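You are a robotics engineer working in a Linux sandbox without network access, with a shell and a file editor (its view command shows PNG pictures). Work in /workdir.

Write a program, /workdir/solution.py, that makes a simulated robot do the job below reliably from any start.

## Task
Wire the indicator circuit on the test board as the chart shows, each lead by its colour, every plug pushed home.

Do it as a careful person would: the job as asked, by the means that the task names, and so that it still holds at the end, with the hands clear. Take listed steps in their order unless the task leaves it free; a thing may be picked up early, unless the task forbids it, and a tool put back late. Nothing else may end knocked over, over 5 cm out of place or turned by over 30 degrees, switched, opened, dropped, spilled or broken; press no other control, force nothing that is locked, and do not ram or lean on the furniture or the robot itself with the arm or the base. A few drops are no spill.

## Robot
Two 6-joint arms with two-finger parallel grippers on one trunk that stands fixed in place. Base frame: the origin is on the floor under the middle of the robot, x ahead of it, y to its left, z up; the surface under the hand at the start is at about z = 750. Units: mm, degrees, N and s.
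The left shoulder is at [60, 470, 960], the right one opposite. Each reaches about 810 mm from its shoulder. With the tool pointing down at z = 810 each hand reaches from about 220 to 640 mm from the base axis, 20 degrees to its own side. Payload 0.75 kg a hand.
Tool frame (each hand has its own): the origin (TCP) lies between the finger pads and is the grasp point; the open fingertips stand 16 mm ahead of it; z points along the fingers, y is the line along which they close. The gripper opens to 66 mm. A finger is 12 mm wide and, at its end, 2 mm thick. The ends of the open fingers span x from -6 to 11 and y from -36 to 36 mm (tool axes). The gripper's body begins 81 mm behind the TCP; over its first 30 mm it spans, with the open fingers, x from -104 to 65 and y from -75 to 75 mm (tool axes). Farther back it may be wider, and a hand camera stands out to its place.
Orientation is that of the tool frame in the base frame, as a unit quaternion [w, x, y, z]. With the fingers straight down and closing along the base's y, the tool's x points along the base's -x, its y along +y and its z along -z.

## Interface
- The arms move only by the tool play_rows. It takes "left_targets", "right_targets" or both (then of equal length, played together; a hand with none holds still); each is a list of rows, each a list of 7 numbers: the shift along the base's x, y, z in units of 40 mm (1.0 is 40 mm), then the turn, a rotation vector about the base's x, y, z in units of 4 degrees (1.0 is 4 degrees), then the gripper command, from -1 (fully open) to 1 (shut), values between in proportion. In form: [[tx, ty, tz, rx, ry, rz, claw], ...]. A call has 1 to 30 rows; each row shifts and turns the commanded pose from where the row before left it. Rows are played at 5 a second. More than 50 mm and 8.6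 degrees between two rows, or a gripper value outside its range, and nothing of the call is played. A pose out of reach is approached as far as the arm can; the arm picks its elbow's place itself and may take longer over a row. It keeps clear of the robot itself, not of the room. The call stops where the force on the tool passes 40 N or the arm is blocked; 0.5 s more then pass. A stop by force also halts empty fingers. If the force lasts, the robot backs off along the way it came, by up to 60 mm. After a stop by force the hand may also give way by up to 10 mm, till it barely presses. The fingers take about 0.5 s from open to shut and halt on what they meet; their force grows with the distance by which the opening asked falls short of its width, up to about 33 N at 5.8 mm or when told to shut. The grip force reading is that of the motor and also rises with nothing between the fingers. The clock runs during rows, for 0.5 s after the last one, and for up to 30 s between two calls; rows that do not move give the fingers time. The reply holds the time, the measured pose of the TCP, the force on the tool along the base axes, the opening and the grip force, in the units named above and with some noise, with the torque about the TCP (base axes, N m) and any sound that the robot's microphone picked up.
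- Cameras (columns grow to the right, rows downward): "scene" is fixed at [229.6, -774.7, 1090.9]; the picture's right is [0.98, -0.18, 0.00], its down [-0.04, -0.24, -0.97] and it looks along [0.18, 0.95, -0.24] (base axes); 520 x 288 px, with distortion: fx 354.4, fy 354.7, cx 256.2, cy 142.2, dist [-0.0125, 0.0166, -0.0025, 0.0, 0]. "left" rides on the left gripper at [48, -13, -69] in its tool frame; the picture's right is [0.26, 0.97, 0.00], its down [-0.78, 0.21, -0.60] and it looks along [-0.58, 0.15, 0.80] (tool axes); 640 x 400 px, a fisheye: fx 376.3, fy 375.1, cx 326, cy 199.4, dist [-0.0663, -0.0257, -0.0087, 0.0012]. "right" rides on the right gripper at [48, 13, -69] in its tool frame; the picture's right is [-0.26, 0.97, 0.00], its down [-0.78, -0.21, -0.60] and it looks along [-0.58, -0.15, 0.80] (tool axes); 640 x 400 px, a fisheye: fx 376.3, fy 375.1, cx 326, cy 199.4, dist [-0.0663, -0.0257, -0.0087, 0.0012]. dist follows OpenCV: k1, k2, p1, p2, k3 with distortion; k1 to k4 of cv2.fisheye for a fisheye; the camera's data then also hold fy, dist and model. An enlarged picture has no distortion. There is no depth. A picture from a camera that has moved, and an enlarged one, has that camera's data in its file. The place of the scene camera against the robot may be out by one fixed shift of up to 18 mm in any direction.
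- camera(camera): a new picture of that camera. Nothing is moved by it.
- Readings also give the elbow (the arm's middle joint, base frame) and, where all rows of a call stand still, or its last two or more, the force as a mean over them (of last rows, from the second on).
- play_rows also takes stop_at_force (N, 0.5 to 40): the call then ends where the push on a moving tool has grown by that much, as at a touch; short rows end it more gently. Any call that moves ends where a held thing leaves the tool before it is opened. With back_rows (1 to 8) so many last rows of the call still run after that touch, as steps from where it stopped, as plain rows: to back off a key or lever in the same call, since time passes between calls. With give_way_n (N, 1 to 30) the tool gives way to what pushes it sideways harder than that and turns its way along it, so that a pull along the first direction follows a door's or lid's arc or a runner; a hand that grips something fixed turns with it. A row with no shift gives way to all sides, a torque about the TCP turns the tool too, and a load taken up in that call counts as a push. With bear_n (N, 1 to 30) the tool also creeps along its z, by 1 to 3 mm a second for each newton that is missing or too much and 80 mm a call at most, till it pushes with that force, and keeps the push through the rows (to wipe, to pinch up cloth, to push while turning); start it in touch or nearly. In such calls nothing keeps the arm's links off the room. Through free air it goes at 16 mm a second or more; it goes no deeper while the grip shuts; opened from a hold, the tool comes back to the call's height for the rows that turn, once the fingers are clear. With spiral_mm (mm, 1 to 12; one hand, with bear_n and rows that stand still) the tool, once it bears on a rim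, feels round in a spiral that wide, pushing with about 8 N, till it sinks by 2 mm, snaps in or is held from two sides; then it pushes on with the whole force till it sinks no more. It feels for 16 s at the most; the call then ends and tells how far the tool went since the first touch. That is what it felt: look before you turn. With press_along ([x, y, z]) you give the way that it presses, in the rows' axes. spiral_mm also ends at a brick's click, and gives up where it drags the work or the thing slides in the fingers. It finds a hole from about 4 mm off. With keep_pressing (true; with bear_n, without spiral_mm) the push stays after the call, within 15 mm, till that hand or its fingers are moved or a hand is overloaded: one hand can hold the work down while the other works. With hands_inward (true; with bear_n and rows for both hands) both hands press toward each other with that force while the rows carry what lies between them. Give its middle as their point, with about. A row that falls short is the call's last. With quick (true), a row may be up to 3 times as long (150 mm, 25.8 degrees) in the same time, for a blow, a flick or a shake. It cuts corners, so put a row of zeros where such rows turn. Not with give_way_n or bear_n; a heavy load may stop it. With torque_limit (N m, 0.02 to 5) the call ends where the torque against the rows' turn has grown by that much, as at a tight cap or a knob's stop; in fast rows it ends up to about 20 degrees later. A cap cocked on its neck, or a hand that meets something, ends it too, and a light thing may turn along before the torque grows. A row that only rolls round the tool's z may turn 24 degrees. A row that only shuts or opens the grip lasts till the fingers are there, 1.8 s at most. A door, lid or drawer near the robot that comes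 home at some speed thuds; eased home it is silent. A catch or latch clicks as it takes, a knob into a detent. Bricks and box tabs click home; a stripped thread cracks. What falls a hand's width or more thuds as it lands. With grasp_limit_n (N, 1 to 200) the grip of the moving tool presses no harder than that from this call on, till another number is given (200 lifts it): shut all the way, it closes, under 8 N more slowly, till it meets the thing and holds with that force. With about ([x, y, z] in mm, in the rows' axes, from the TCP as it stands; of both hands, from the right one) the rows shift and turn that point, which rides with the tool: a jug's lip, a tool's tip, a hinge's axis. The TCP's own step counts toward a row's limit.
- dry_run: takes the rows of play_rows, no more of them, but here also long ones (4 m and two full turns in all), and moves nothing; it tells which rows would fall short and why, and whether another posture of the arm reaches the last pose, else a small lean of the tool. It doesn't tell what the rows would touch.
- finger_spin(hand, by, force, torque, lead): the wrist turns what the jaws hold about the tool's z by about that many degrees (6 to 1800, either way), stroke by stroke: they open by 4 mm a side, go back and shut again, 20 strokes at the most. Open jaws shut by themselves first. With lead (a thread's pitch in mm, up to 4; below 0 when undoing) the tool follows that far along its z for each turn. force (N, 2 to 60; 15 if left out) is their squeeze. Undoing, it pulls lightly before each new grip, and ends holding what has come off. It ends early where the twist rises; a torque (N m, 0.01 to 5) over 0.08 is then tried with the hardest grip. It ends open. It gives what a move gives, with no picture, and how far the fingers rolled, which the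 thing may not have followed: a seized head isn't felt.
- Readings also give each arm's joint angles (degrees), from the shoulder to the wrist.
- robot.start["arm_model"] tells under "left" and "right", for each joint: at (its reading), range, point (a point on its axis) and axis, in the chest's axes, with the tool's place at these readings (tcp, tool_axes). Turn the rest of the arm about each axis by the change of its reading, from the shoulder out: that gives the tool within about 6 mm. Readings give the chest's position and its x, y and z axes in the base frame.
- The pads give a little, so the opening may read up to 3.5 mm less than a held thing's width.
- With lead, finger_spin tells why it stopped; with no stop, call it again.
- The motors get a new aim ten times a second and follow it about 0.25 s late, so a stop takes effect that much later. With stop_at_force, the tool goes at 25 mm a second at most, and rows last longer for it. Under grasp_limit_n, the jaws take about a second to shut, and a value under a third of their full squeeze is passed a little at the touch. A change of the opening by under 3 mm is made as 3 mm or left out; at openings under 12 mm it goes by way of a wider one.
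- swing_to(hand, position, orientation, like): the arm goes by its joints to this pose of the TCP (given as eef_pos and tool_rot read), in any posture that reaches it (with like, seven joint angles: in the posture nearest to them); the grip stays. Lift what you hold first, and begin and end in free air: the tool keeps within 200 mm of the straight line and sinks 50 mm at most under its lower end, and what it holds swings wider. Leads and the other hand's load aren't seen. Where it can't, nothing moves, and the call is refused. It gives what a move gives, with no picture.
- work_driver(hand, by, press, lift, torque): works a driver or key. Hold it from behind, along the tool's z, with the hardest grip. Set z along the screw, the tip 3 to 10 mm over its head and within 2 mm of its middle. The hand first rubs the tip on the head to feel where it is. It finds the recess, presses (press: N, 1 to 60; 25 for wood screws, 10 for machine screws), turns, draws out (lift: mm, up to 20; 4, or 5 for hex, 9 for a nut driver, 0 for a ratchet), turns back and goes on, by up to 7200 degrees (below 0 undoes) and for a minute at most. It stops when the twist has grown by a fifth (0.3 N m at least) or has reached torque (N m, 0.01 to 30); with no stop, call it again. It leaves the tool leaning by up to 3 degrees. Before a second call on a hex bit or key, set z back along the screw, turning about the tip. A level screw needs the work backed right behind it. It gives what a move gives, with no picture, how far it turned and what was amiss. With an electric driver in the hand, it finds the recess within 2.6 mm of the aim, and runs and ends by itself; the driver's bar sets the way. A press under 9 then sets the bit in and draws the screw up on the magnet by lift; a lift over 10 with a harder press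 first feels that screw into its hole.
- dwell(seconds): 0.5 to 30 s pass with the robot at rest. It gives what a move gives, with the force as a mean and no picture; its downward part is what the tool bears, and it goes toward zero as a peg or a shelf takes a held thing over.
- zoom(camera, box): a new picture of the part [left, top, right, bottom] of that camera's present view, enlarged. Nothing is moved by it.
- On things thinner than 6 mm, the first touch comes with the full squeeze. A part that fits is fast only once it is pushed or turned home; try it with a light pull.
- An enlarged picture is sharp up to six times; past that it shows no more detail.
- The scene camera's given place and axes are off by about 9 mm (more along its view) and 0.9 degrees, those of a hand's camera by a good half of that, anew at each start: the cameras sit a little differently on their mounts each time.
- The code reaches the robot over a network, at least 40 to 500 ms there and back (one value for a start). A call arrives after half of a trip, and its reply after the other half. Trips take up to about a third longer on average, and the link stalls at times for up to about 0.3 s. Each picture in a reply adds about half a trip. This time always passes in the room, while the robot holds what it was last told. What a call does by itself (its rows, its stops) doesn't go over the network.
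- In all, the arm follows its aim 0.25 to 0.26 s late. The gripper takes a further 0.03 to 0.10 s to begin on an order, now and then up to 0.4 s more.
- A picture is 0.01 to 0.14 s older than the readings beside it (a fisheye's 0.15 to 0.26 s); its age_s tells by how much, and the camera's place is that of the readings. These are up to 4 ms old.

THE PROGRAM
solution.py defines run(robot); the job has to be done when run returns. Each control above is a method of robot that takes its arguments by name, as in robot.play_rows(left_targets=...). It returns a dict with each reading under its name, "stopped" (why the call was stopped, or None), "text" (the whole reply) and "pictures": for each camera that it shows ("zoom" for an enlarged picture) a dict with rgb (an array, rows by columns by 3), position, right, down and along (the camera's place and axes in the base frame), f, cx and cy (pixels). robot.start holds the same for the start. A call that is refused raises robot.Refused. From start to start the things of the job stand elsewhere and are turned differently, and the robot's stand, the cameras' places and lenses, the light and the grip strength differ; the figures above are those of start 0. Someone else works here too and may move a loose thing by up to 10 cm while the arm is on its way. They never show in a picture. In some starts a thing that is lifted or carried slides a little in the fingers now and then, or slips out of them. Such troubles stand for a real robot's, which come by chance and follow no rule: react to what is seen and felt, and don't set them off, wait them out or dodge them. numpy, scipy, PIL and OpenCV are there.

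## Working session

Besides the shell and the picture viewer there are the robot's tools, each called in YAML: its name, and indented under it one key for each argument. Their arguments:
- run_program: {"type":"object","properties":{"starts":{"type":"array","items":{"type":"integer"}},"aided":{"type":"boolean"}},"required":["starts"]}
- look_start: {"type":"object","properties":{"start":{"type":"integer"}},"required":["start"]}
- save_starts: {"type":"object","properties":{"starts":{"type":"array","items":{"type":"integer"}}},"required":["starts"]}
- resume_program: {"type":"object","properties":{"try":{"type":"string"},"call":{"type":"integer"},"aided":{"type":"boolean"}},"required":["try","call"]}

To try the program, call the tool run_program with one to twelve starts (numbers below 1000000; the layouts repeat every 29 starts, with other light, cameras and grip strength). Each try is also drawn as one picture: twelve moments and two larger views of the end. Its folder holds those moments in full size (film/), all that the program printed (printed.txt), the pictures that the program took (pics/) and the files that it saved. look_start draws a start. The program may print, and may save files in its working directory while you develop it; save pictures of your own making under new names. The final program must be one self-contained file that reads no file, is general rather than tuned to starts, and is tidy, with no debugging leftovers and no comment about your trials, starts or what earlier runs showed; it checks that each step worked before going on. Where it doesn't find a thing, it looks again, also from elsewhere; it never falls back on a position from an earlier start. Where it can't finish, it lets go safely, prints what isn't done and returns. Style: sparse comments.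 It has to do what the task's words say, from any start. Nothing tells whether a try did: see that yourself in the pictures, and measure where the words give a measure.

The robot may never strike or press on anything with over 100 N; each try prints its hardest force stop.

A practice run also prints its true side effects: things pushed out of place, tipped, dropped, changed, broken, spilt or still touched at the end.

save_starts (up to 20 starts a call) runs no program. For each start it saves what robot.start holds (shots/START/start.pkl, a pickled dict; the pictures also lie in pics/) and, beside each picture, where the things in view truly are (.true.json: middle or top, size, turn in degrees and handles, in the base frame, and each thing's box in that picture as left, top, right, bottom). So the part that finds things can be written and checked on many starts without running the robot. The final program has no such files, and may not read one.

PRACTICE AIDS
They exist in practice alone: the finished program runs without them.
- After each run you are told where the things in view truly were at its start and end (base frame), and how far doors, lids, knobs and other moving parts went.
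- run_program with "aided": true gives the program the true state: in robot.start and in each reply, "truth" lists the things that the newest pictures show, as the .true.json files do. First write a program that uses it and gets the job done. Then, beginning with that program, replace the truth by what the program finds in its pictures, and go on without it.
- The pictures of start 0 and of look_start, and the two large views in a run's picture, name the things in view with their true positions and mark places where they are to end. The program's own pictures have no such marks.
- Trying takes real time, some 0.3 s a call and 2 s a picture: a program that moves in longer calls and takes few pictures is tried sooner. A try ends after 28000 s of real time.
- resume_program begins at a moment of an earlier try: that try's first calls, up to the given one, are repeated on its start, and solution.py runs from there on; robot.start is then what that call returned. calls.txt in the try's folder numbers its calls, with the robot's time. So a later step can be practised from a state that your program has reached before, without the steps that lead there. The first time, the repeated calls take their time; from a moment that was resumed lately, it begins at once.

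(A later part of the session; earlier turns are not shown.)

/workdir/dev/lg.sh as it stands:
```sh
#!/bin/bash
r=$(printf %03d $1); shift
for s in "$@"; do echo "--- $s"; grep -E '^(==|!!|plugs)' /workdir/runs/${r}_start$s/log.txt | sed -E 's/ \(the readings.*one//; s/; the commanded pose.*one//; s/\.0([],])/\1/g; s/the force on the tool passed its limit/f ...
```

```bash
cd /workdir; cat src/f_rig.py; cat src/e_kin.py
```

```text
from e_kin import *

# ---------------------------------------------------------------- room for the hand

# Boxes in the board's frame: base plate, modules, the parts behind them, chart, and the bike in three steps.
FIXTURES = np.array([[[-42, -227, -45], [110, 227, -28]], [[-29, -216, -45], [29, 216, 0]],
                     [[40, -227, -45], [112, 227, 60]], [[115, -245, -45], [330, 245, 330]],
                     [[-20, 295, 190], [330, 1200, 700]], [[0, 335, 60], [330, 1200, 190]],
                     [[5, 400, -45], [330, 1200, 60]]], float)
# The robot's own stand, in the base frame.
STAND = np.array([[[-400, -800, 0], [184, 800, 842]]], float)
STANDING_PLUG = np.array([[-7, -7, 0], [7, 7, 48]], float)
# Where the plugged leads arch over the sockets.
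ARCHES = np.array([[-30, -210, 0], [40, 210, 110]], float)
# A grid on the table in front of the board, for a map of the leads.
CELLS = np.array([[[x, y, TABLE + 2 - SOCKET_HEIGHT] for y in range(-290, 400, 4)] for x in range(-270, -50, 4)])


def spaced(a, b, count):
    return np.linspace(np.array(a, float), np.array(b, float), count)


def hand_points(width):
    """Points on the hand in the tool frame, and how many of the first ones belong to the fingers."""
    y = width / 2
    fingers = [spaced([x0, y + y0, 16], [x1, y + y1, -14], 6)
               for x0, x1 in ((-1.4, -12.1), (8.6, 14.4)) for y0, y1 in ((0, 0), (2, 16))]
    fingers += [spaced([x0, y + y0, -14], [x1, y + y1, -52], 5)
                for x0, x1 in ((-12.1, -24), (14.4, 26)) for y0, y1 in ((0, 0), (16, 27))]
    body = [spaced([x, 0, -81], [x, 75, -81], 6) for x in (-32, 32)]
    body += [spaced([x, 0, z], [x, 24, z], 3) for x, z in ((66, -72), (66, -88), (66, -105), (-64, -110), (-82, -103),
                                                           (-101, -95), (-105, -104), (-109, -113), (-113, -122), (-98, -138))]
    body += [spaced([x, side, -120], [x, side, -230], 3) for x, side in ((-48, 20), (48, 20), (0, 52))]
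    fingers, body = (np.concatenate(part + [p * [1, -1, 1] for p in part]) for part in (fingers, body))
    return np.concatenate([fingers, body]), len(fingers)


def box_distance(points, boxes):
    gaps = np.maximum(boxes[:, 0] - points[:, None], points[:, None] - boxes[:, 1])
    return (np.linalg.norm(np.maximum(gaps, 0), axis=2) + np.minimum(gaps.max(2), 0)).min(1)


# ---------------------------------------------------------------- the robot

# Per arm the readings are off by six joint offsets and a small shift and turn of the hand.
READING_DOUBT = [2, 2, 2, 3.5, 2.5, 3.5, 1.5, 1.5, 1.5, 0.7, 0.7, 0.7]
# Half the band within which friction holds each joint while its command moves.
SLACK = np.array([0.1, 0.55, 0.42, 0.1, 0.05, 0.15])
# N m for each degree by which a joint trails its command.
STIFFNESS = np.array([1.2, 3.6, 3.9, 0.5, 1.2, 0.4])
# Detours to try, up and toward the robot.
BULGES = sorted((np.array([-back, 0.0, rise]) for rise in (0, 20, 45, 80, 130) for back in (0, 35, 70)), key=np.linalg.norm)


class Stopped(Exception):
    """A move ended early: the hand met something or lost its load."""


class Rig:
    """The robot, with a running estimate of the board's place and of both arms' reading errors."""

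    def __init__(self, robot):
        self.robot, self.reply = robot, robot.start
        self.state = np.r_[480.0, 0.0, SOCKET_HEIGHT, np.zeros(25)]
        self.doubt = np.diag(np.square([200, 200, 0.5, 20] + 2 * READING_DOUBT))
        self.seated, self.crossings = {}, set()
        self.covered = dict.fromkeys(COLOURS, np.zeros(CELLS.shape[:2], bool))
        self.arms = [Arm(self, "right", slice(4, 16)), Arm(self, "left", slice(16, 28))]

    def board(self, state=None):
        state = self.state if state is None else state
        return frame(rot_z(state[3]), state[:3])

    def socket(self, index):
        return apply(self.board(), SOCKETS[index])

    def on_table(self, x, y, height=0.0):
        """The place over the table at x and y of the board's frame."""
        return apply(self.board(), [x, y, TABLE + height - SOCKET_HEIGHT])

    def from_board(self, points):
        return apply(inverse(self.board()), points)

    def learn(self, arm, q, sighting, gate=40.0):
        """Kalman step on a sighting of the board at joint readings q; False if it is too far from belief."""
        def misfit(state):
            T = inverse(arm.placed(q, state) @ arm.mount) @ self.board(state)
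            return np.r_[apply(sighting.frame, sighting.pivot) - apply(T, sighting.pivot),
                         turn_of(sighting.frame[:3, :3] @ T[:3, :3].T)]

        noise = 4 * np.linalg.inv(sighting.information) + np.diag(np.repeat([0.7, 0.6], 3) ** 2)
        state = self.state
        for _ in range(3):
            miss = misfit(state)
            H = np.zeros((6, len(state)))
            for i in np.r_[0:4, arm.errors]:
                H[:, i] = (miss - misfit(state + 0.01 * np.eye(len(state))[i])) / 0.01
            surprise = miss + H @ (state - self.state)
            weight = np.linalg.inv(H @ self.doubt @ H.T + noise)
            gain = self.doubt @ H.T @ weight
            state = self.state + gain @ surprise
        if surprise @ weight @ surprise > gate:
            return False
        self.state, self.doubt = state, self.doubt - gain @ H @ self.doubt
        self.doubt[arm.errors, arm.errors] += np.diag(np.square(READING_DOUBT)) * 2e-4
        arm.trim = np.eye(4)
        return True

    def clearance(self, poses, width, load=None, boxes=()):
        """For each pose, how far the hand and its load are from the fixtures, and all but the fingers from the table."""
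        points, fingers = hand_points(width)
        if load is not None:
            points = np.concatenate([load.at(np.linspace(TAIL, TIP, 6)), points])
            fingers += 6
        placed = np.concatenate([apply(T, points) for T in poses])
        boxes = np.array([*FIXTURES, *boxes, *(SOCKETS[i] + STANDING_PLUG for i in self.seated)])
        room = np.minimum(box_distance(self.from_board(placed), boxes), box_distance(placed, STAND)).reshape(len(poses), -1)
        body = np.minimum(room, placed[:, 2].reshape(room.shape) - TABLE)[:, fingers:]
        return np.minimum(room.min(1), body.min(1) - 5)


class Arm:
    def __init__(self, rig, name, errors):
        self.rig, self.name, self.errors = rig, name, errors
        self.side = 1 if name == "right" else -1
        self.command = self.read()
        self.lens = View(rig.reply["pictures"][name])
        self.mount = inverse(self.read()) @ self.lens.pose
        self.grip = -1.0
        self.drift, self.push = np.zeros(6), STILL
        self.trim = np.eye(4)
        self.load = None
        self.resting_sag, self.jolted = np.zeros(6), False

    def reading(self, name):
        return self.rig.reply[f"{self.name}_{name}"]

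    def read(self):
        w, *xyz = self.reading("tool_rot")
        return frame(Rotation.from_quat([*xyz, w]).as_matrix(), self.reading("eef_pos"))

    def joints(self):
        return joints_for(self.side, self.read())

    def width(self):
        return max(float(self.reading("gripper_width")), 0.0)

    def hand_error(self, state):
        e = state[self.errors]
        return frame(turn(e[9:]), e[6:9])

    def placed(self, q, state=None):
        """Where the tool truly is when the joints read q."""
        state = self.rig.state if state is None else state
        return chain(self.side, q + state[self.errors][:6])[2] @ self.hand_error(state)

    def pose(self):
        return self.placed(self.joints()) @ self.trim

    def aim(self, T):
        """The joint readings at which the tool truly is at T."""
        state = self.rig.state
        return joints_for(self.side, T @ inverse(self.hand_error(state) @ self.trim)) - state[self.errors][:6]

    def margin(self, T):
        return leeway(self.aim(T))

    # ---- pictures

    def picture(self, box=None):
        robot = self.rig.robot
        if box is None:
            return View(robot.camera(camera=self.name)["pictures"][self.name])
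        return View(robot.zoom(camera=self.name, box=[int(v) for v in box])["pictures"]["zoom"])

    def locate(self, view):
        view.pose = self.pose() @ self.mount
        view.hidden = finger_mask(view, self.mount, self.width())
        return view

    def look(self, box=None):
        return self.locate(self.picture(box))

    # ---- moves

    def play(self, commands, still=1, **options):
        rows = []
        for T in commands:
            shift, spin = T[:3, 3] - self.command[:3, 3], turn_of(T[:3, :3] @ self.command[:3, :3].T)
            count = int(max(np.linalg.norm(shift) / 40, np.linalg.norm(spin) / 8)) + 1
            rows += [np.r_[shift / 40 / count, spin / 4 / count, self.grip].tolist()] * count
            self.command = T
        rows += [[0.0] * 6 + [self.grip]] * still
        for first in range(0, len(rows), 30):
            self.rig.reply = self.rig.robot.play_rows(**{self.name + "_targets": rows[first:first + 30]}, **options)
            if self.rig.reply["stopped"]:
                self.command, self.drift, self.push, self.jolted = self.read(), np.zeros(6), STILL, True
                raise Stopped(self.rig.reply["stopped"])

    def sag(self):
        """How far the joints trail their commands, apart from friction; none if the command is out of reach."""
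        off = inverse(self.read()) @ self.command
        if np.linalg.norm(off[:3, 3]) > 30 or np.linalg.norm(turn_of(off[:3, :3])) > 9:
            log('!! lost command', wrap(joints_for(self.side, self.command) - self.joints()).round(1), self.joints().round(), self.rig.robot.n)  #D
            return np.zeros(6)
        return wrap(joints_for(self.side, self.command) - self.joints()) - SLACK * self.drift

    def leading(self, q, trend):
        """The command for joint angles q that leads each joint through its friction the way it is going."""
        self.drift = np.clip(self.drift + trend, -1, 1)
        return chain(self.side, q + SLACK * self.drift)[2]

    def follow(self, path, sags):
        """Plays a path of joint readings."""
        self.push = STILL
        steps = np.diff(np.vstack([self.joints(), path]), axis=0)
        self.play([self.leading(q, step / 0.15) for q, step in zip(np.add(path, sags), steps)])

    def slide(self, goal, sag=None):
        """Straight to a pose."""
        start = self.pose()
        shift, spin = goal[:3, 3] - start[:3, 3], turn_of(goal[:3, :3] @ start[:3, :3].T)
        count = int(max(np.linalg.norm(shift) / 10, np.linalg.norm(spin) / 4)) + 1
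        self.follow([self.aim(frame(turn(spin * t) @ start[:3, :3], start[:3, 3] + shift * t))
                     for t in np.linspace(0, 1, count + 1)[1:]], self.sag() if sag is None else sag)

    def bear(self, point, sag, shift=STILL, force=STILL, spin=STILL):
        """Shifts a point of the hand a little, sparing the sticky elbow; then turns about it and pushes with a force."""
        error = self.rig.state[self.errors][:6]
        last = self.joints() + error
        J = jacobian(self.side, last, apply(chain(self.side, last)[2], point))
        nimble = np.linalg.pinv(np.vstack([J[:3], 0.3 * J[3:]]) * [1, 1, 0, 1, 1, 1])[:, :3]
        T = chain(self.side, last + nimble @ shift)[2]
        count = int(max(np.linalg.norm(force - self.push) / 4, np.linalg.norm(spin))) + 1
        self.drift[2] = 0.0
        commands = []
        for t in np.linspace(0, 1, count + 1):
            q, push = joints_for(self.side, nudged(T, np.r_[STILL, t * spin], point)), (1 - t) * self.push + t * force
            strain = np.degrees(0.001) * (push @ J[:3]) / STIFFNESS
            commands.append(self.leading(q - error + sag + strain, (q - last + nimble @ unit(push)) / 0.06))
            last = q
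        self.push = force
        self.play(commands)

    def at(self, point):
        return apply(self.pose(), point)

    def settle(self, point, target):
        """Brings a point of the hand to a place in the air a few mm away."""
        for _ in range(5):
            miss = target - self.at(point)
            if np.linalg.norm(miss[:2]) < 1.0 and abs(miss[2]) < 1.5:
                break
            self.bear(point, self.sag(), miss)

    def route(self, goal):
        """Joint readings along the shortest way to a pose that keeps clear of the fixtures and the table."""
        start = self.pose()
        a, b = self.aim(start), self.aim(goal)
        count = int(max(np.abs(a - b).max() / 3.5, np.linalg.norm(goal[:3, 3] - start[:3, 3]) / 15)) + 4
        t = np.linspace(0, 1, count + 1)[1:]
        t = 0.5 * t + 0.25 * (1 - np.cos(np.pi * t))
        swept = [self.placed(a + s * (b - a)) @ self.trim for s in t]
        line = start[:3, 3] + np.outer(t, goal[:3, 3] - start[:3, 3])
        bump = np.clip(np.minimum(t, 1 - t) / 0.3, 0, 1)
        first, last = self.room([start, goal]) - 2
        wanted = np.minimum(np.minimum(first + 2 * count * t, last + 2 * count * (1 - t)), 22)
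        lowest = min(start[2, 3], goal[2, 3]) - 3
        best = None
        for bulge in BULGES:
            for straight in (1.0, 0.5, 0.0):
                poses = [shifted(T, straight * (p - T[:3, 3]) + k * bulge) for T, p, k in zip(swept, line, bump)]
                path = np.array([self.aim(T) for T in poses])
                smooth = np.abs(np.diff(np.vstack([a, path]), axis=0)).max() < 14
                fault = (max(np.max(wanted - self.room(poses)), 0) + max(lowest - min(T[2, 3] for T in poses), 0)
                         + 5 * max(min(leeway(a), 0) - 3 - min(map(leeway, path)), 0) + 100 * (not smooth))
                if fault == 0:
                    return path
                if best is None or fault < best[0]:
                    best = fault, path
        if best[0] > 5: log('!! route', self.name, round(best[0]), start[:3, 3].round(), goal[:3, 3].round(), self.rig.robot.n)  #D
        return best[1]

    def room(self, poses):
        return self.rig.clearance(poses, self.width(), self.load, [ARCHES] if self.rig.seated else [])

    def travel(self, goal):
        self.trim = np.eye(4)
        path, sag = self.route(goal), self.sag()
        self.follow(path, np.linspace(sag, np.clip(sag, -2.5, 2.5), len(path)))

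    def open_to(self, width):
        grip = float(np.clip(1 - width / 33.0, -1, 1))
        if grip != self.grip:
            self.grip, self.load = grip, None
            self.play([], 3)

    def shut(self, force=200):
        self.grip = 1.0
        self.play([], 4, grasp_limit_n=force)

    def rest(self):
        return frame(attitude(0, 0), [260, -330 * self.side, 1050])

    def park(self):
        """Goes to the resting place. A stop blurs the commanded pose; here it is known again from the usual sag."""
        self.travel(self.rest())
        log('   parked', self.name, self.jolted, self.sag().round(1))  #D
        if self.jolted:
            self.command, self.jolted = self.leading(self.joints() + self.resting_sag, 0), False
        self.resting_sag = self.sag()

    def parked(self):
        return np.linalg.norm(self.pose()[:3, 3] - self.rest()[:3, 3]) < 50
from d_plug import *

# ---------------------------------------------------------------- arm kinematics

UPPER_ARM, FOREARM, HAND, BEND = 305.85, 300.0, 199.7, 11.23
LOWEST = np.array([-175.0, -104.0, 2.0, -175.0, -105.0, -175.0])
HIGHEST = np.array([175.0, 70.0, 178.0, 175.0, 126.0, 175.0])


def shoulder_of(side):
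    return np.array([60.0, -470.0 * side, 960.0])


def chain(side, q):
    """Elbow, wrist and tool frame at joint angles q; side is 1 for the right arm, -1 for the left."""
    base = rot_z(side * q[0])
    forearm = base @ rot_y(q[1] + q[2])
    R = forearm @ rot_z(side * q[3]) @ rot_y(q[4]) @ rot_z(side * q[5])
    elbow = shoulder_of(side) + UPPER_ARM * (base @ rot_y(q[1] + BEND))[:, 2]
    wrist = elbow + FOREARM * forearm[:, 2]
    return elbow, wrist, frame(R, wrist + HAND * R[:, 2])


def joints_for(side, T):
    """Joint angles that give tool frame T, elbow up and wrist bent forward; the arm is stretched if T is too far."""
    w = T[:3, 3] - HAND * T[:3, 2] - shoulder_of(side)
    span = np.clip(np.linalg.norm(w), 60.0, UPPER_ARM + FOREARM - 0.01)
    pitch = angle_between(UP, w)
    upper = np.degrees(np.arccos((UPPER_ARM ** 2 + span ** 2 - FOREARM ** 2) / (2 * UPPER_ARM * span)))
    lower = np.degrees(np.arccos((FOREARM ** 2 + span ** 2 - UPPER_ARM ** 2) / (2 * FOREARM * span)))
    M = (rot_z(heading(w)) @ rot_y(pitch + lower)).T @ T[:3, :3]
    return np.array([side * heading(w), pitch - upper - BEND, upper + lower + BEND, side * heading(M[:, 2]),
                     angle_between(UP, M[:, 2]), side * heading([-M[2, 0], M[2, 1]])])


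def leeway(q):
    """Degrees left before a joint limit, a stretched elbow or a straight wrist."""
    return min(np.min(q - LOWEST), np.min(HIGHEST - q), q[2] - 24, q[4] - 8)


def jacobian(side, q, point=None):
    """Rows: shift of a point of the hand (the TCP if none is given) and turn, per degree of each joint."""
    elbow, wrist, T = chain(side, q)
    base = rot_z(side * q[0])
    forearm = base @ rot_y(q[1] + q[2])
    axes = np.array([side * UP, base[:, 1], base[:, 1], side * forearm[:, 2],
                     (forearm @ rot_z(side * q[3]))[:, 1], side * T[:3, 2]])
    origins = np.array([shoulder_of(side), shoulder_of(side), elbow, wrist, wrist, wrist])
    point = T[:3, 3] if point is None else point
    return np.hstack([np.radians(np.cross(axes, point - origins)), axes]).T
```

```bash
cd /workdir; cat src/d_plug.py; cat src/g_sight.py
```

```text
from c_board import *

# ---------------------------------------------------------------- the plugs

COLOURS = ("red", "yellow", "green", "blue")
RADIUS, PIN_RADIUS = 6.04, 1.66
# Along the plug's axis from the middle of its barrel, the pin ahead.
TAIL, BACK, FACE, TIP = -23.3, -13.15, 13.0, 26.85


def balanced(view):
    """The picture with its colour cast taken out."""
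    rgb = blur(view.rgb, 0.7)
    few = rgb[::4, ::4].reshape(-1, 3)
    top = few.max(1)
    pale = few[(few.min(1) > 0.6 * top) & (top > 0.5 * np.percentile(top, 95)) & (top < 250)]
    if len(pale) < 100:
        return rgb
    cast = np.median(pale / pale.mean(1, keepdims=True), 0)
    return rgb / cast.astype(np.float32)


def tint(rgb, colour):
    """How strongly each pixel shows a lead's colour, in grey levels."""
    r, g, b = np.moveaxis(rgb, -1, 0)
    if colour == "red":
        value = r - np.maximum(g, b) - 1.5 * np.maximum(g - b, 0)
    elif colour == "yellow":
        value = np.minimum(r, g) - b - np.maximum(np.maximum(r - g, 0.9 * g - r), 0)
    elif colour == "green":
        value = g - 0.5 * (np.maximum(r, b) + r) - 2 * np.maximum(b - 0.85 * g, 0)
    else:
        value = b - 0.5 * (np.maximum(r, g) + r) - 2 * np.maximum(g - 0.8 * b, 0)
    return np.maximum(value, 0).astype(np.float32)


def colour_mask(rgb, colour, share=0.2):
    value = tint(rgb, colour)
    return ((value > share * rgb.max(-1)) & (value > 12)).astype(np.uint8)


def disc(size):
    return cv2.getStructuringElement(cv2.MORPH_ELLIPSE, (int(size) | 1, int(size) | 1))


def other_leads(rgb, colour, margin):
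    """Where leads of the other colours show."""
    others = np.max([colour_mask(rgb, other, 0.3) for other in COLOURS if other != colour], 0)
    return cv2.dilate(cv2.morphologyEx(others, cv2.MORPH_OPEN, disc(2)), disc(2 * margin))


def whole_mask(rgb, colour, crossing, mm):
    """What has a colour, with highlights and crossing leads bridged; mm is a millimetre in pixels."""
    mask = colour_mask(rgb, colour)
    mask |= colour_mask(rgb, colour, 0.1) & cv2.dilate(mask, disc(12 * mm)) & (rgb.max(-1) > 190)
    bridged = cv2.morphologyEx(mask, cv2.MORPH_CLOSE, disc(11 * mm)) & crossing
    return cv2.morphologyEx(mask | bridged, cv2.MORPH_CLOSE, disc(max(3 * mm, 3)))


class Plug:
    def __init__(self, centre, axis, quality=0.0):
        self.centre, self.axis, self.quality = np.asarray(centre, float), unit(axis), quality

    def at(self, along):
        return self.centre + np.multiply.outer(along, self.axis)

    def moved(self, T):
        return Plug(apply(T, self.centre), T[:3, :3] @ self.axis, self.quality)

    def varied(self, basis, x):
        """Shifted by x[:3] and tipped by x[3:5] degrees toward the last two axes of a basis."""
        return Plug(self.centre + basis @ x[:3], self.axis + basis[:, 1:] @ np.radians(x[3:5]))

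    def basis(self, up):
        aside = unit(np.cross(up, self.axis))
        return np.stack([self.axis, aside, np.cross(self.axis, aside)], 1)


class Silhouette:
    """Pieces of the outline of a plug that is given in the camera's frame."""

    def __init__(self, plug):
        self.plug = plug
        across = (plug.centre @ plug.axis) * plug.axis - plug.centre
        self.distance = np.linalg.norm(across)
        self.toward = across / self.distance
        self.aside = np.cross(plug.axis, self.toward)

    def flanks(self, along, radius, weight=1.0):
        along, radius, weight = (np.tile(v, 2) for v in np.broadcast_arrays(along, radius, weight))
        side = np.repeat([1.0, -1.0], len(along) // 2)[:, None]
        cos = np.minimum(radius[:, None] / self.distance, 0.99)
        normal = cos * self.toward + side * np.sqrt(1 - cos ** 2) * self.aside
        return self.plug.at(along) + radius[:, None] * normal, np.tile(self.plug.axis, (len(side), 1)), normal, weight

    def rim(self, along, radius, across, weight=1.0):
        ahead = np.sign(along) * self.plug.axis
        u = np.concatenate([across, np.negative(across)])[:, None]
        depth = np.sqrt(1 - u ** 2) * np.sign(self.plug.at(along) @ ahead)
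        points = self.plug.at(along) + radius * (u * self.aside + depth * self.toward)
        return points, np.tile(self.aside, (len(u), 1)), np.tile(ahead, (len(u), 1)), np.full(len(u), weight)

    def body(self, gripped=1.0, front=1.0):
        along = np.linspace(-11.6, 12.1, 12)
        return joined(self.flanks(along, RADIUS, np.where(np.abs(along) < 9, gripped, 1.0)),
                      self.rim(FACE, RADIUS, np.linspace(0.4, 0.8, 5), front),
                      self.rim(BACK, RADIUS, np.linspace(0.72, 0.84, 3)),
                      self.flanks(np.linspace(-15.8, -22.3, 5), np.linspace(3.54, 2.8, 5)))

    def pin(self):
        return joined(self.flanks(np.linspace(16.5, 24.5, 8), PIN_RADIUS), self.rim(TIP - 0.2, 0.8, [0.15, 0.45]))


def joined(*parts):
    return [np.concatenate(part) for part in zip(*parts)]


def fineness(view, plug):
    return float(np.clip(view.focal[0] / np.linalg.norm(plug.centre) / 3.0, 1.0, 4.0))


def fit_lying(view, value, hidden, guess, up):
    """Refines a loose plug, given in the camera's frame, on the tint of its colour."""
    basis = guess.basis(up)
    level = max(np.percentile(sample(value, view.project(guess.at(np.linspace(-12, 12, 25)))[None]), 70), 12.0)
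    body = Trace(view, value, lambda x: Silhouette(guess.varied(basis, x)).body(), 0.2 * level,
                 scale=fineness(view, guess), hidden=hidden)
    reaches = np.array([6, 4, 2.5, 2]) * np.clip(view.focal[0] / np.linalg.norm(guess.centre) / 2, 1, [1.8, 1.5, 1, 1])
    plug = guess.varied(basis, fit([body], np.zeros(5), [8, 8, 8, 25, 10], reaches)[0])
    ends = sample(value, view.project(plug.at(np.array([[-16.0, -19, -22], [19, 22, 25]])))) > 0.4 * level
    plug.quality = body.matched(1.0).sum() / max(body.seen.sum(), 0.65 * len(body.seen))
    plug.quality *= 0.7 + 0.3 * (ends[0].mean() - ends[1].mean())
    return plug


def find_plugs(view, colour, likely):
    """The loose plugs of one colour in a picture, in the base frame, surest first."""
    pose, rgb = view.pose, balanced(view)
    mm = view.focal[0] / max(pose[2, 3] - TABLE, 90)
    value, crossing = tint(rgb, colour), other_leads(rgb, colour, 1 + 0.4 * mm)
    mask = whole_mask(rgb, colour, crossing, mm) * (view.hidden < 0.5)
    depth, hidden = cv2.distanceTransform(mask, cv2.DIST_L2, 5), np.maximum(view.hidden, crossing)
    up = pose[2, :3]

    def on_table(px):
        rays = view.rays(px)
        return rays * np.clip((TABLE + RADIUS - pose[2, 3]) / np.minimum(rays @ up, -0.05), 60, 900)[..., None]

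    found, done = [], np.zeros(mask.shape, bool)
    peaks = np.argwhere((depth >= cv2.dilate(depth, np.ones((7, 7)))) & (depth > 2.5))[:, ::-1]
    for u, v in sorted(peaks.tolist(), key=lambda p: -depth[p[1], p[0]]):
        if done[v, u]:
            continue
        point = on_table(np.array([u, v], float))
        nearer = RADIUS * view.focal[0] / np.linalg.norm(point) / depth[v, u]
        if not 0.45 < nearer < 1.8 or not likely(apply(pose, point * min(1.0, 1.1 * nearer))):
            continue
        labels = cv2.connectedComponents((depth > 0.72 * depth[v, u]).astype(np.uint8))[1]
        blob = labels == labels[v, u]
        done |= blob
        spots = on_table(np.argwhere(blob)[:, ::-1].astype(float))
        if len(spots) < 5:
            continue
        middle = spots.mean(0)
        axis = np.linalg.svd(spots - middle, full_matrices=False)[2][0]
        best = max((fit_lying(view, value, hidden, Plug(middle * share + way * axis, way * axis), up)
                    for share in {1.0, min(1.0, round(1.1 * nearer, 1))} for way in (1, -1)),
                   key=lambda plug: plug.quality).moved(pose)
        if best.quality > 0.55 and all(np.linalg.norm(best.centre - other.centre) > 10 for other in found):
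            found.append(best)
    return sorted(found, key=lambda plug: -plug.quality)


class CloseUp:
    """A near view in which to refine a plug of one colour; to_camera is from the frame the plug is given in."""

    def __init__(self, view, to_camera, colour, guess, gripped=1.0, bare=True):
        self.view, self.to_camera, self.gripped, self.bare = view, to_camera, gripped, bare
        rgb = balanced(view)
        self.scale = fineness(view, guess.moved(to_camera))
        self.purity = blur(tint(rgb, colour) / (rgb.max(2) + 15), 0.5 * self.scale)
        self.shade = np.log(rgb + 20)
        self.hidden = (other_leads(rgb, colour, 1.5 * self.scale) * (gripped == 1)).astype(np.float32)

    def refine(self, guess, up, spread, tries):
        basis, spread = guess.basis(up), np.array(spread, float)

        def outline(x):
            return Silhouette(guess.varied(basis, x).moved(self.to_camera))

        body = Trace(self.view, self.purity, lambda x: outline(x).body(self.gripped, 1.0 if self.bare else 0.3), 0.08,
                     scale=self.scale, hidden=self.hidden)
        pin = Trace(self.view, self.shade, lambda x: outline(x).pin(), 0.2, scale=self.scale, hidden=self.hidden)
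        x = max(tries, key=lambda x: body.step(x, 2.5) - 0.02 * np.sum(np.square(x / spread)))
        x, _ = fit([body], x, spread, [4, 3, 2], np.zeros(5))
        x, _ = fit([body, pin] if self.bare else [body], x, spread, [2, 1.5, 1.2], np.zeros(5))
        plug = guess.varied(basis, x)
        plug.quality, plug.merit = body.share(1.0), np.mean([body.share(limit) for limit in (0.25, 0.4, 0.6, 1.0)])
        return plug

    def deepen(self, plug, up, spread):
        """The best of the fits that start nearer and farther along the line of sight, which one view tells worst."""
        sight = unit(plug.centre - inverse(self.to_camera)[:3, 3])
        tries = variations((-0.75, 0, 0.75), (-0.4, 0, 0.4))
        fits = [self.refine(Plug(plug.centre + by * sight, plug.axis), up, spread, tries) for by in (-3, 0, 3, 6)]
        return self.refine(max(fits, key=lambda fitted: fitted.merit), up, spread, [np.zeros(5)])


def variations(along, aside, tipped=(0,)):
    return [np.array([a, b, 0, 0, c]) for a in along for b in aside for c in tipped]


def fit_held(view, mount, colour, guess, anchored=False, bare=True):
    """The plug between the fingers, in the tool frame; an anchored one may only have slid along its axis."""
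    normal = unit(np.cross([0.0, 1.0, 0.0], guess.axis))
    near = CloseUp(view, inverse(mount), colour, guess, 0.3, bare)
    if anchored:
        return near.refine(guess, normal, [4, 0.8, 0.15, 2, 0.4], variations(np.arange(-8, 4.1, 0.75), (-0.7, 0, 0.7)))
    spread = [8, 0.8, 2.5, 2, 12]
    tries = variations(np.arange(-15, 15.1, 0.75), (-0.7, 0, 0.7), range(-24, 25, 12))
    return near.deepen(near.refine(guess, normal, spread, tries), normal, spread)


def fit_loose(view, colour, guess):
    """The plug that lies near a guess."""
    near = CloseUp(view, inverse(view.pose), colour, guess)
    tries = variations(np.arange(-7, 7.1), np.arange(-6, 6.1))
    for along, angle in ((0, 0), (0, 18), (0, -18), (-12, 0), (12, 0), (-12, 18), (-12, -18)):
        plug = near.refine(Plug(guess.at(along), rot_z(angle) @ guess.axis), UP, [8, 8, 4, 12, 8], tries)
        if plug.quality > 0.65:
            break
    return plug


def fit_standing(view, colour, socket):
    """The plug that stands in a socket."""
    guess, toward = Plug(socket + FACE * UP, -UP), unit((view.pose[:3, 3] - socket) * [1, 1, 0])
    near = CloseUp(view, inverse(view.pose), colour, guess, bare=False)
    return near.refine(guess, toward, [8, 2, 0.5, 3, 1], variations(np.arange(-13, 2.1), np.arange(-2, 2.1)))
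from f_rig import *

# ---------------------------------------------------------------- looking round

# Chart: the terminals' dots in the board's frame.
DOTS = SOCKETS * [1, 100 / 112, 1] + [182.5, 0, 156]
# A direction in the camera's frame that the fingers leave free.
CLEAR_GAZE = unit([0.0, -0.3, 1.0])
WIDE, NARROW = 66.0, 23.0
# A plug whose barrel is this near to its socket is home; short of the last tight stretch it stands 4 mm proud.
HOME = 1.6


class Unfinished(Exception):
    """A step failed in a way that calls for another look or another way."""


def search_board(views, guess, reach, yaws, heights, taken=(), count=4):
    fits = [Sighting(views, T, [10, 3], [8, 5, 3, 2, 1.5], taken)
            for T in board_candidates(views[0], guess, reach, yaws, heights, count)]
    return max(fits, key=lambda sighting: sighting.merit, default=None)


def sight_board(arm, views, spread=(4, 1.5)):
    """Fits the board near where it is believed to be and learns from it; None if it doesn't show well."""
    rig = arm.rig
    sighting = Sighting(views, rig.board(), spread, [7, 5, 3, 2, 1.5, 1.2], list(rig.seated))
    if sighting.matched < 0.7 * sighting.expected:
        other = search_board(views, rig.board(), (22, 22), (-4, 0, 4), (-12, -6, 0, 6, 12), list(rig.seated), 2)
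        if other is not None and other.merit > sighting.merit:
            sighting = other
    if not (sighting.sound and rig.learn(arm, arm.joints(), sighting)):
        return None
    for view in views:
        arm.locate(view)
    return sighting


def gazing(arm, target, distance, R, gaze=CLEAR_GAZE):
    """The tool frame of orientation R from which the camera has a target along a gaze of its own."""
    return frame(R, target - R @ apply(arm.mount, gaze * distance))


def feasible(arm, poses, width=WIDE, margin=3.0, room=16.0):
    return min(map(arm.margin, poses)) > margin and arm.rig.clearance(poses, width).min() > room


def view_board(arm, guess, turned=0.0):
    """Takes the hand to where its camera has the row of modules in view."""
    for aside in np.arange(70, 260, 30):
        target = apply(guess, [0, -aside * arm.side, 0])
        T = gazing(arm, target, 330, attitude(heading(guess[:3, 0]) + turned * arm.side, 4))
        if arm.margin(T) > 3:
            break
    arm.travel(T)
    return arm.picture()


def find_board(rig):
    """Finds the board with each hand's camera, and each camera's place on its hand."""
    firsts = {arm: (View(rig.robot.start["pictures"][arm.name]), arm.width(), arm.pose()) for arm in rig.arms}
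    for arm in rig.arms:
        arm.park()
    known = False
    for arm in rig.arms:
        first, width, pose = firsts[arm]
        views = [(first, width), (arm.picture(), arm.width())]
        mount = fit_mount(views, arm.mount)[0]
        first.pose, first.hidden = pose @ mount, finger_mask(first, mount, width)
        if not known:
            rough = search_board([first], rig.board(), (130, 190), range(-15, 16, 3), (-10, 2, 14, 26))
            if rough is not None and rough.sound:
                T = first.pose @ rough.frame
                rig.state[[0, 1, 3]] = T[0, 3], T[1, 3], heading(T[:3, 0])
        for shift, turned in ((0, 0), (-40, 15), (40, -10), (0, 30)):
            view = view_board(arm, shifted(rig.board(), [shift, 0, 0]), turned)
            views.append((view, arm.width()))
            arm.mount = fit_mount(views, mount)[0]
            reach = (44, 50) if known else (90, 150)
            sighting = search_board([arm.locate(view)], rig.board(), reach, range(-12, 13, 3), (-20, -8, 4, 16, 28), count=5)
            if sighting is not None and sighting.sound and rig.learn(arm, arm.joints(), sighting):
                break
        else:
            raise Unfinished("the test board was not found")
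        known = True
        arm.park()


def read_chart(rig):
    """The pair of sockets for each colour, from the coloured dots at the chart's terminals."""
    votes = np.zeros((len(DOTS), len(COLOURS)))
    patch = np.array([[0.3 * z, y, z] for y in np.arange(-12, 12.1) for z in np.arange(-14, 12.1)])
    for turned, lean in ((8, 46), (20, 54), (0, 40)):
        for arm in rig.arms:
            for aside in np.arange(80, 260, 30):
                target = apply(rig.board(), [0, -aside * arm.side, 0])
                T = frame(attitude(turned * arm.side, lean), target + [-75, 0, 125])
                if feasible(arm, [T]):
                    break
            arm.travel(T)
            view = arm.look()
            sight_board(arm, [view])
            rgb, px = balanced(view), view.pixels(apply(rig.board(), DOTS[:, None] + patch))
            for k, colour in enumerate(COLOURS):
                votes[:, k] += np.sum(sample(colour_mask(rgb, colour), px) * view.shows(px), 1)
            arm.park()
        ranked = np.sort(votes, 1)
        pairs = {colour: np.flatnonzero(votes.argmax(1) == k).tolist() for k, colour in enumerate(COLOURS)}
        if all(len(pair) == 2 for pair in pairs.values()) and np.all(ranked[:, -1] > 2 * ranked[:, -2] + 25):
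            return pairs
    raise Unfinished("the chart could not be read")


def overlook(arm, target, azimuths, distance=290.0):
    """A reachable pose from which the camera looks straight down on a place; None if there is none."""
    for azimuth in azimuths:
        T = gazing(arm, target, distance, attitude(azimuth, 22, 180))
        if feasible(arm, [T], margin=9.0):
            return T
    return None


def use(rig, arm):
    """Clears the other arm out of this one's way."""
    for other in rig.arms:
        if other is not arm and not other.parked():
            other.park()


def loose_plugs(rig, view, colour):
    def likely(point):
        x, y, _ = rig.from_board(point)
        return point[2] < TABLE + 110 and not (x > 112 and abs(y) < 250)

    def seated(plug):
        sight = unit(plug.centre - view.pose[:3, 3])
        return any(np.linalg.norm(np.cross(rig.socket(i) + FACE * UP - plug.centre, sight)) < 15
                   for i, other in rig.seated.items() if other == colour)

    return [plug for plug in find_plugs(view, colour, likely)
            if TABLE - 25 < plug.centre[2] < TABLE + 110 and not seated(plug)]


def lead_masks(rig, view):
    """Where each colour shows against the table in front of the board; this also renews the map of the leads."""
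    T = inverse(rig.board()) @ view.pose
    rays = view.rays(np.stack(np.meshgrid(*map(np.arange, view.size)), -1)[::4, ::4]) @ T[:3, :3].T
    x = T[0, 3] + rays[..., 0] * (TABLE - SOCKET_HEIGHT - T[2, 3]) / np.minimum(rays[..., 2], -0.05)
    table = cv2.resize(np.uint8((x > -300) & (x < -40)), view.size.tolist()) * (view.hidden < 0.5)
    rgb, px = balanced(view), view.pixels(apply(rig.board(), CELLS))
    masks = {colour: colour_mask(rgb, colour) * table for colour in COLOURS}
    for colour, mask in masks.items():
        here = sample(cv2.morphologyEx(mask, cv2.MORPH_OPEN, disc(3)), px) > 0
        rig.covered[colour] = np.where(view.shows(px, 20), here, rig.covered[colour])
    return masks


def crossings(masks):
    """Pairs (lower, upper) of leads that cross: the upper one cuts the lower one in pieces."""
    for lower, mask in masks.items():
        _, labels, stats, _ = cv2.connectedComponentsWithStats(mask)
        for upper in set(COLOURS) - {lower}:
            near = cv2.dilate(cv2.morphologyEx(masks[upper], cv2.MORPH_OPEN, disc(3)), disc(7))
            if sum(k > 0 and stats[k, cv2.CC_STAT_AREA] > 40 for k in np.unique(labels * near)) > 1:
                yield lower, upper


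def merged(plugs):
    """The surest of each cluster of finds."""
    kept = []
    for plug in sorted(plugs, key=lambda plug: -plug.quality):
        if all(np.linalg.norm((plug.centre - other.centre)[:2]) > 30 for other in kept):
            kept.append(plug)
    return kept


def survey(rig, wanted, hints=()):
    """Looks down on the hinted places, then along the table, till it has so many loose plugs of each colour."""
    def row(x, first, azimuths):
        return [(rig.on_table(x, y), azimuths) for y in np.arange(first, 401, 100)]

    found = {colour: [] for colour in wanted}
    hinted = [(np.array([min(x, rig.state[0] - 120), y, TABLE]), (90, 60, 120, 30, 0)) for x, y, _ in hints]
    for stops in (hinted + row(-150, -300, (90, 60, 120)), row(-70, -250, (60, 30, 0)), row(-230, -250, (120, 90, 150))):
        for target, azimuths in stops:
            for arm in sorted(rig.arms, key=lambda arm: (arm.parked(), arm.side * target[1])):
                T = overlook(arm, target, np.multiply(azimuths, arm.side))
                if T is not None and arm.side * target[1] < 200:
                    break
            else:
                continue
            use(rig, arm)
            arm.open_to(WIDE)
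            arm.travel(T)
            view = arm.look()
            sight_board(arm, [view])
            rig.crossings.update(crossings(lead_masks(rig, view)))
            found = {colour: merged(plugs + loose_plugs(rig, view, colour)) for colour, plugs in found.items()}
            if all(sum(plug.quality > 0.8 for plug in found[colour]) >= count for colour, count in wanted.items()):
                break
        if all(len(found[colour]) >= count for colour, count in wanted.items()):
            break
    return {colour: found[colour][:count] for colour, count in wanted.items()}


def take_bearings(arm, box):
    """Reckons the hand from a look at the board; gives an enlarged view and whether the board showed."""
    rig = arm.rig
    views = [arm.look(), arm.look(box)]
    sighting = sight_board(arm, views)
    SEEN[0] = sighting  #D
    if sighting is not None:
        arm.trim = inverse(arm.placed(arm.joints())) @ rig.board() @ inverse(arm.mount @ sighting.frame)
    return arm.locate(views[1]), sighting is not None


def box_round(arm, point, size):
    """The part of the hand camera's view that is so many mm wide round a place."""
    x = apply(inverse(arm.pose() @ arm.mount), point)
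    half = float(np.clip(0.5 * size * arm.lens.focal[0] / np.linalg.norm(x), 60, 150))
    middle = np.clip(arm.lens.project(x), half, arm.lens.size - half)
    return [*(middle - half), *(middle + half)]


def standing_gap(view, colour, socket):
    """How far the plug in a socket is from home; None if no plug of that colour shows there."""
    plug = fit_standing(view, colour, socket)
    log('stands', DBG['n'], colour, (plug.at(FACE) - socket).round(1), round(plug.quality, 2), tp(colour, socket))  #D
    return plug.at(FACE)[2] - socket[2] if plug.quality > 0.5 else None


def inspect_socket(rig, index, colour):
    """The gap of the plug in a socket, from as many sides as it takes to see it home; None if it is empty."""
    target, gaps = rig.socket(index) + 12 * UP, []
    for turned, lean in ((10, 40), (-15, 46), (35, 34)):
        for arm in sorted(rig.arms, key=lambda arm: arm.side * target[1]):
            T = gazing(arm, target, 190, attitude(rig.state[3] + turned * arm.side, lean))
            if feasible(arm, [T]):
                use(rig, arm)
                arm.open_to(WIDE)
                arm.travel(T)
                view, sighted = take_bearings(arm, box_round(arm, target, 110))
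                gap = standing_gap(view, colour, rig.socket(index))
                if gap is not None and sighted and gap < HOME:
                    return gap
                gaps += [] if gap is None else [gap]
                break
    return float(np.median(gaps)) if gaps else None
```

```bash
cd /workdir; dev/lg.sh 42 18; grep -n 'load?' runs/042_start18/log.txt | head -40
```

```text
--- 18
== blue [356. 179. 752.] 101 2 left 1.7 36
plugs blue [([424, -172, 751], -82, 1.0)] ['y<g']
== blue [ 424. -172.  751.] -82 7 right 0.2 119
== regrip blue [ 415. -202.  756.] -82 0.1 142
== regrip blue [ 357. -121.  756.] -67 0.0 162
== red [ 375. -246.  744.] -92 4 right 3.2 205
!! red stopped in row 1 (right hand): force at 42 N 225
plugs red [([371, -249, 748], -91, 0.98), ([422, 104, 749], 75, 0.94)] ['y<g']
== red [422. 104. 749.] 75 0 left 3.4 235
plugs red [([394, -149, 748], -118, 1.0)] ['y<g']
== red [ 394. -149.  748.] -118 4 right 1.7 285
!! lost command [ 0.1  3.6 -0.1 -0.7  0.5 -0. ] [ 51.  63.  49. -14.  96. -19.] 301
== green [ 297. -269.  746.] -90 3 right 1.2 327
!! lost command [ 1.   4.4 -0.1 -0.  -2.1  2. ] [ 56.  37. 107. -25.  67. -20.] 345
!! green a green plug is not properly in the fingers 350
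== put down green right [ 296. -259.  756.] -90 1.1 352
plugs green [([300, 87, 756], 93, 1.0), ([299, -256, 749], -94, 1.0)] ['y<g']
== green [300.  87. 756.] 93 1 left 1.2 371
== regrip green [323. 101. 756.] 63 0.0 393
== regrip green [362.  80. 756.] 48 0.2 414
plugs green [([344, -164, 752], -131, 1.0)] ['y<g']
== green [ 344. -164.  752.] -131 3 right 0.1 458
!! lost command [-0.1  4.7 -2.3 -1.2 -0.4 -0.4] [49. 59. 60. -2. 96. -1.] 475
!! green a green plug is not properly in the fingers 480
== put down green right [ 318. -139.  756.] -136 2.1 482
plugs green [([320, -139, 750], -144, 0.82)] ['y<g']
== green [ 320. -139.  750.] -144 3 right 0.1 495
!! green stopped in row 1 (right hand): force at 40 N 514
plugs green [([318, -137, 750], -142, 1.0)] ['y<g']
== green [ 318. -137.  750.] -142 3 right 5.1 524
!! green stopped in row 1 (right hand): force at 42 N 543
== yellow [276. 155. 746.] 93 5 right 0.1 546
!! yellow a yellow plug is not properly in the fingers 569
== put down yellow right [304. 161. 756.] 85 1.7 571
plugs yellow [([273, -197, 746], -88, 0.9), ([306, 161, 751], 84, 0.88)] ['y<g']
== yellow [ 273. -197.  746.] -88 5 right 0.1 597
!! yellow stopped in row 3 (right hand): force at 40 N 611
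plugs yellow [([306, 161, 750], 83, 0.94), ([275, -197, 745], -92, 0.92)] ['y<g']
== yellow [306. 161. 750.] 83 5 right 0.1 620
!! yellow a yellow plug is not properly in the fingers 641
== put down yellow right [384. 139. 756.] 72 2.2 643
plugs yellow [([385, 138, 752], 70, 0.98), ([275, -197, 744], -90, 0.94)] ['y<g']
== yellow [385. 138. 752.] 70 5 right 0.1 660
!! yellow a yellow plug is not properly in the fingers 683
== put down yellow right [424. 118. 756.] 65 1.0 685
plugs green [([319, -137, 751], -144, 1.0)] ['y<g']
== green [ 319. -137.  751.] -144 3 right 10.1 704
!! lost command [-0.8  4.3 -2.5 -1.8 -0.6 -1.9] [50. 58. 62.  7. 93. 12.] 720
!! green a green plug is not properly in the fingers 726
== put down green right [ 358. -161.  756.] -127 3.3 728
plugs green [([362, -159, 750], -136, 0.99)] ['y<g']
== green [ 362. -159.  750.] -136 3 right 6.7 741
== regrip green [ 398. -161.  756.] -76 0.6 764
!! green a green plug is not properly in the fingers 783
== put down green right [300. -79. 756.] -148 5.8 785
plugs green [([300, -80, 755], -159, 0.88)] ['y<g']
== green [300. -80. 755.] -159 3 right 0.1 800
!! lost command [-0.1  5.3 -4.6 -1.6  0.5 -1.9] [52. 62. 53. 18. 94. 28.] 817
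== regrip green [302.  21. 756.] 141 0.0 823
!! green a green plug is not properly in the fingers 842
== put down green right [340. -40. 756.] -151 6.0 844
plugs green [([349, -44, 755], 174, 0.84)] ['y<g']
== green [349. -44. 755.] 174 3 right 3.1 860
!! green a green plug is not properly in the fingers 881
== put down green right [360. -81. 756.] -139 4.0 883
plugs yellow [([426, 119, 754], 62, 0.85), ([274, -200, 750], -100, 0.85)] ['y<g']
== yellow [426. 119. 754.] 62 5 right 0.7 912
!! yellow a yellow plug is not properly in the fingers 935
== put down yellow right [344. 139. 756.] 78 2.3 937
plugs yellow [([329, 176, 743], -90, 1.0), ([264, 19, 752], -76, 0.65)] ['y<g']
== yellow [264.  19. 752.] -76 5 right 4.6 979
!! yellow a yellow plug is not properly in the fingers 1000
== put down yellow right [ 298. -180.  756.] -95 2.7 1002
plugs yellow [([333, 167, 754], 45, 0.84), ([296, -179, 747], -93, 0.82)] ['y<g']
== yellow [ 296. -179.  747.] -93 5 right 0.1 1019
!! lost command [ 0.1  4.2  0.1 -0.9 -2.3  0.5] [ 62.  48.  83. -18.  81. -19.] 1034
!! lost command [ 0.1  4.2  0.1 -0.9 -2.3  0.5] [ 62.  48.  83. -18.  81. -19.] 1034
!! yellow a yellow plug is not properly in the fingers 1041
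== put down yellow right [ 337. -201.  756.] -89 1.4 1043
plugs yellow [([329, 155, 752], 56, 0.98), ([336, -196, 747], -85, 0.92)] ['y<g']
== yellow [ 336. -196.  747.] -85 5 right 0.1 1074
!! yellow a yellow plug is not properly in the fingers 1096
== put down yellow right [ 377. -202.  756.] -82 2.3 1098
plugs green [([358, -87, 750], -173, 0.81)] ['g<y', 'y<g']
== green [358. -87. 750.] -173 3 right 3.1 1112
!! green a green plug is no longer where it was 1128
plugs green [([358, -85, 751], -175, 0.83)] ['g<y', 'y<g']
== green [358. -85. 751.] -175 3 right 8.1 1134
== regrip green [301. -20. 755.] 155 0.5 1157
== regrip green [342.  39. 755.] 125 0.4 1180
plugs yellow [([460, -148, 755], -120, 0.95), ([583, -46, 756], 55, 0.66)] ['g<y', 'y<g']
== rake [ 460. -148.  755.] right 1259
!! lost command [-2.3 -0.2 -0.2 -5.4 -3.   2.9] [ 45.  40.  87. -21.  37. -34.] 1270
plugs yellow [([429, -161, 749], -116, 1.0), ([582, -45, 757], 56, 0.63)] ['g<y', 'y<g']
== yellow [ 429. -161.  749.] -116 5 right 3.5 1298
!! cap
129:load? 72 11.2 [-0.1  2.  33.5] 0.39
149:load? 86 10.9 [-0.7 -7.4 30.5] 0.22
150:load? 87 10.9 [-0.7 -7.3 30.5] 0.22
197:load? 112 10.9 [-2.8  0.1 38.5] 0.11
198:load? 113 10.9 [-2.7  0.2 39. ] 0.11
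233:load? 130 10.6 [-1.6  0.4 40.1] 0.05
234:load? 131 10.6 [-1.6  0.4 41.1] 0.05
258:load? 146 11.2 [ 1.4  3.  29.5] 0.19
259:load? 147 11.2 [-1.4  3.2 40.2] 0.03
275:load? 154 10.9 [ 2.3  3.3 30.8] 0.19
276:load? 155 10.9 [-0.6  0.  41.2] 0.04
291:load? 163 10.9 [ 1.2 -0.2 36.3] 0.2
292:load? 164 10.9 [ 1.8  2.8 36. ] 0.2
312:load? 172 10.9 [-3.9 -6.3 30.6] 0.21
313:load? 173 10.9 [-3.8 -6.2 30.5] 0.21
333:load? 181 10.9 [ 1.6 -0.2 38.7] 0.19
334:load? 182 10.9 [ 1.7 -0.  39. ] 0.19
348:load? 188 10.9 [-0.8  2.8 18.1] 0.25
349:load? 189 10.9 [-1.1  1.4 22.7] 0.36
365:load? 201 11.2 [ 1.8  3.2 31.5] 0.2
366:load? 202 11.2 [ 1.9  3.4 31.7] 0.21
384:load? 217 10.9 [  5.   -5.6 -30.7] 0.28
385:load? 218 10.9 [  4.9  -5.5 -30.8] 0.28
402:load? 225 10.9 [-2.3  0.7 42.7] 0.04
403:load? 226 10.9 [ 0.8  3.9 40.9] 0.13
420:load? 239 11.2 [-1.  -7.7 29.6] 0.21
421:load? 240 11.2 [-1.  -7.6 29.5] 0.21
443:load? 252 10.9 [ 0.9 -7.7  8.8] 0.38
450:load? 255 10.9 [-4.3 -8.  34.6] 0.43
457:load? 260 10.9 [-4.  -8.1 34.2] 0.44
```

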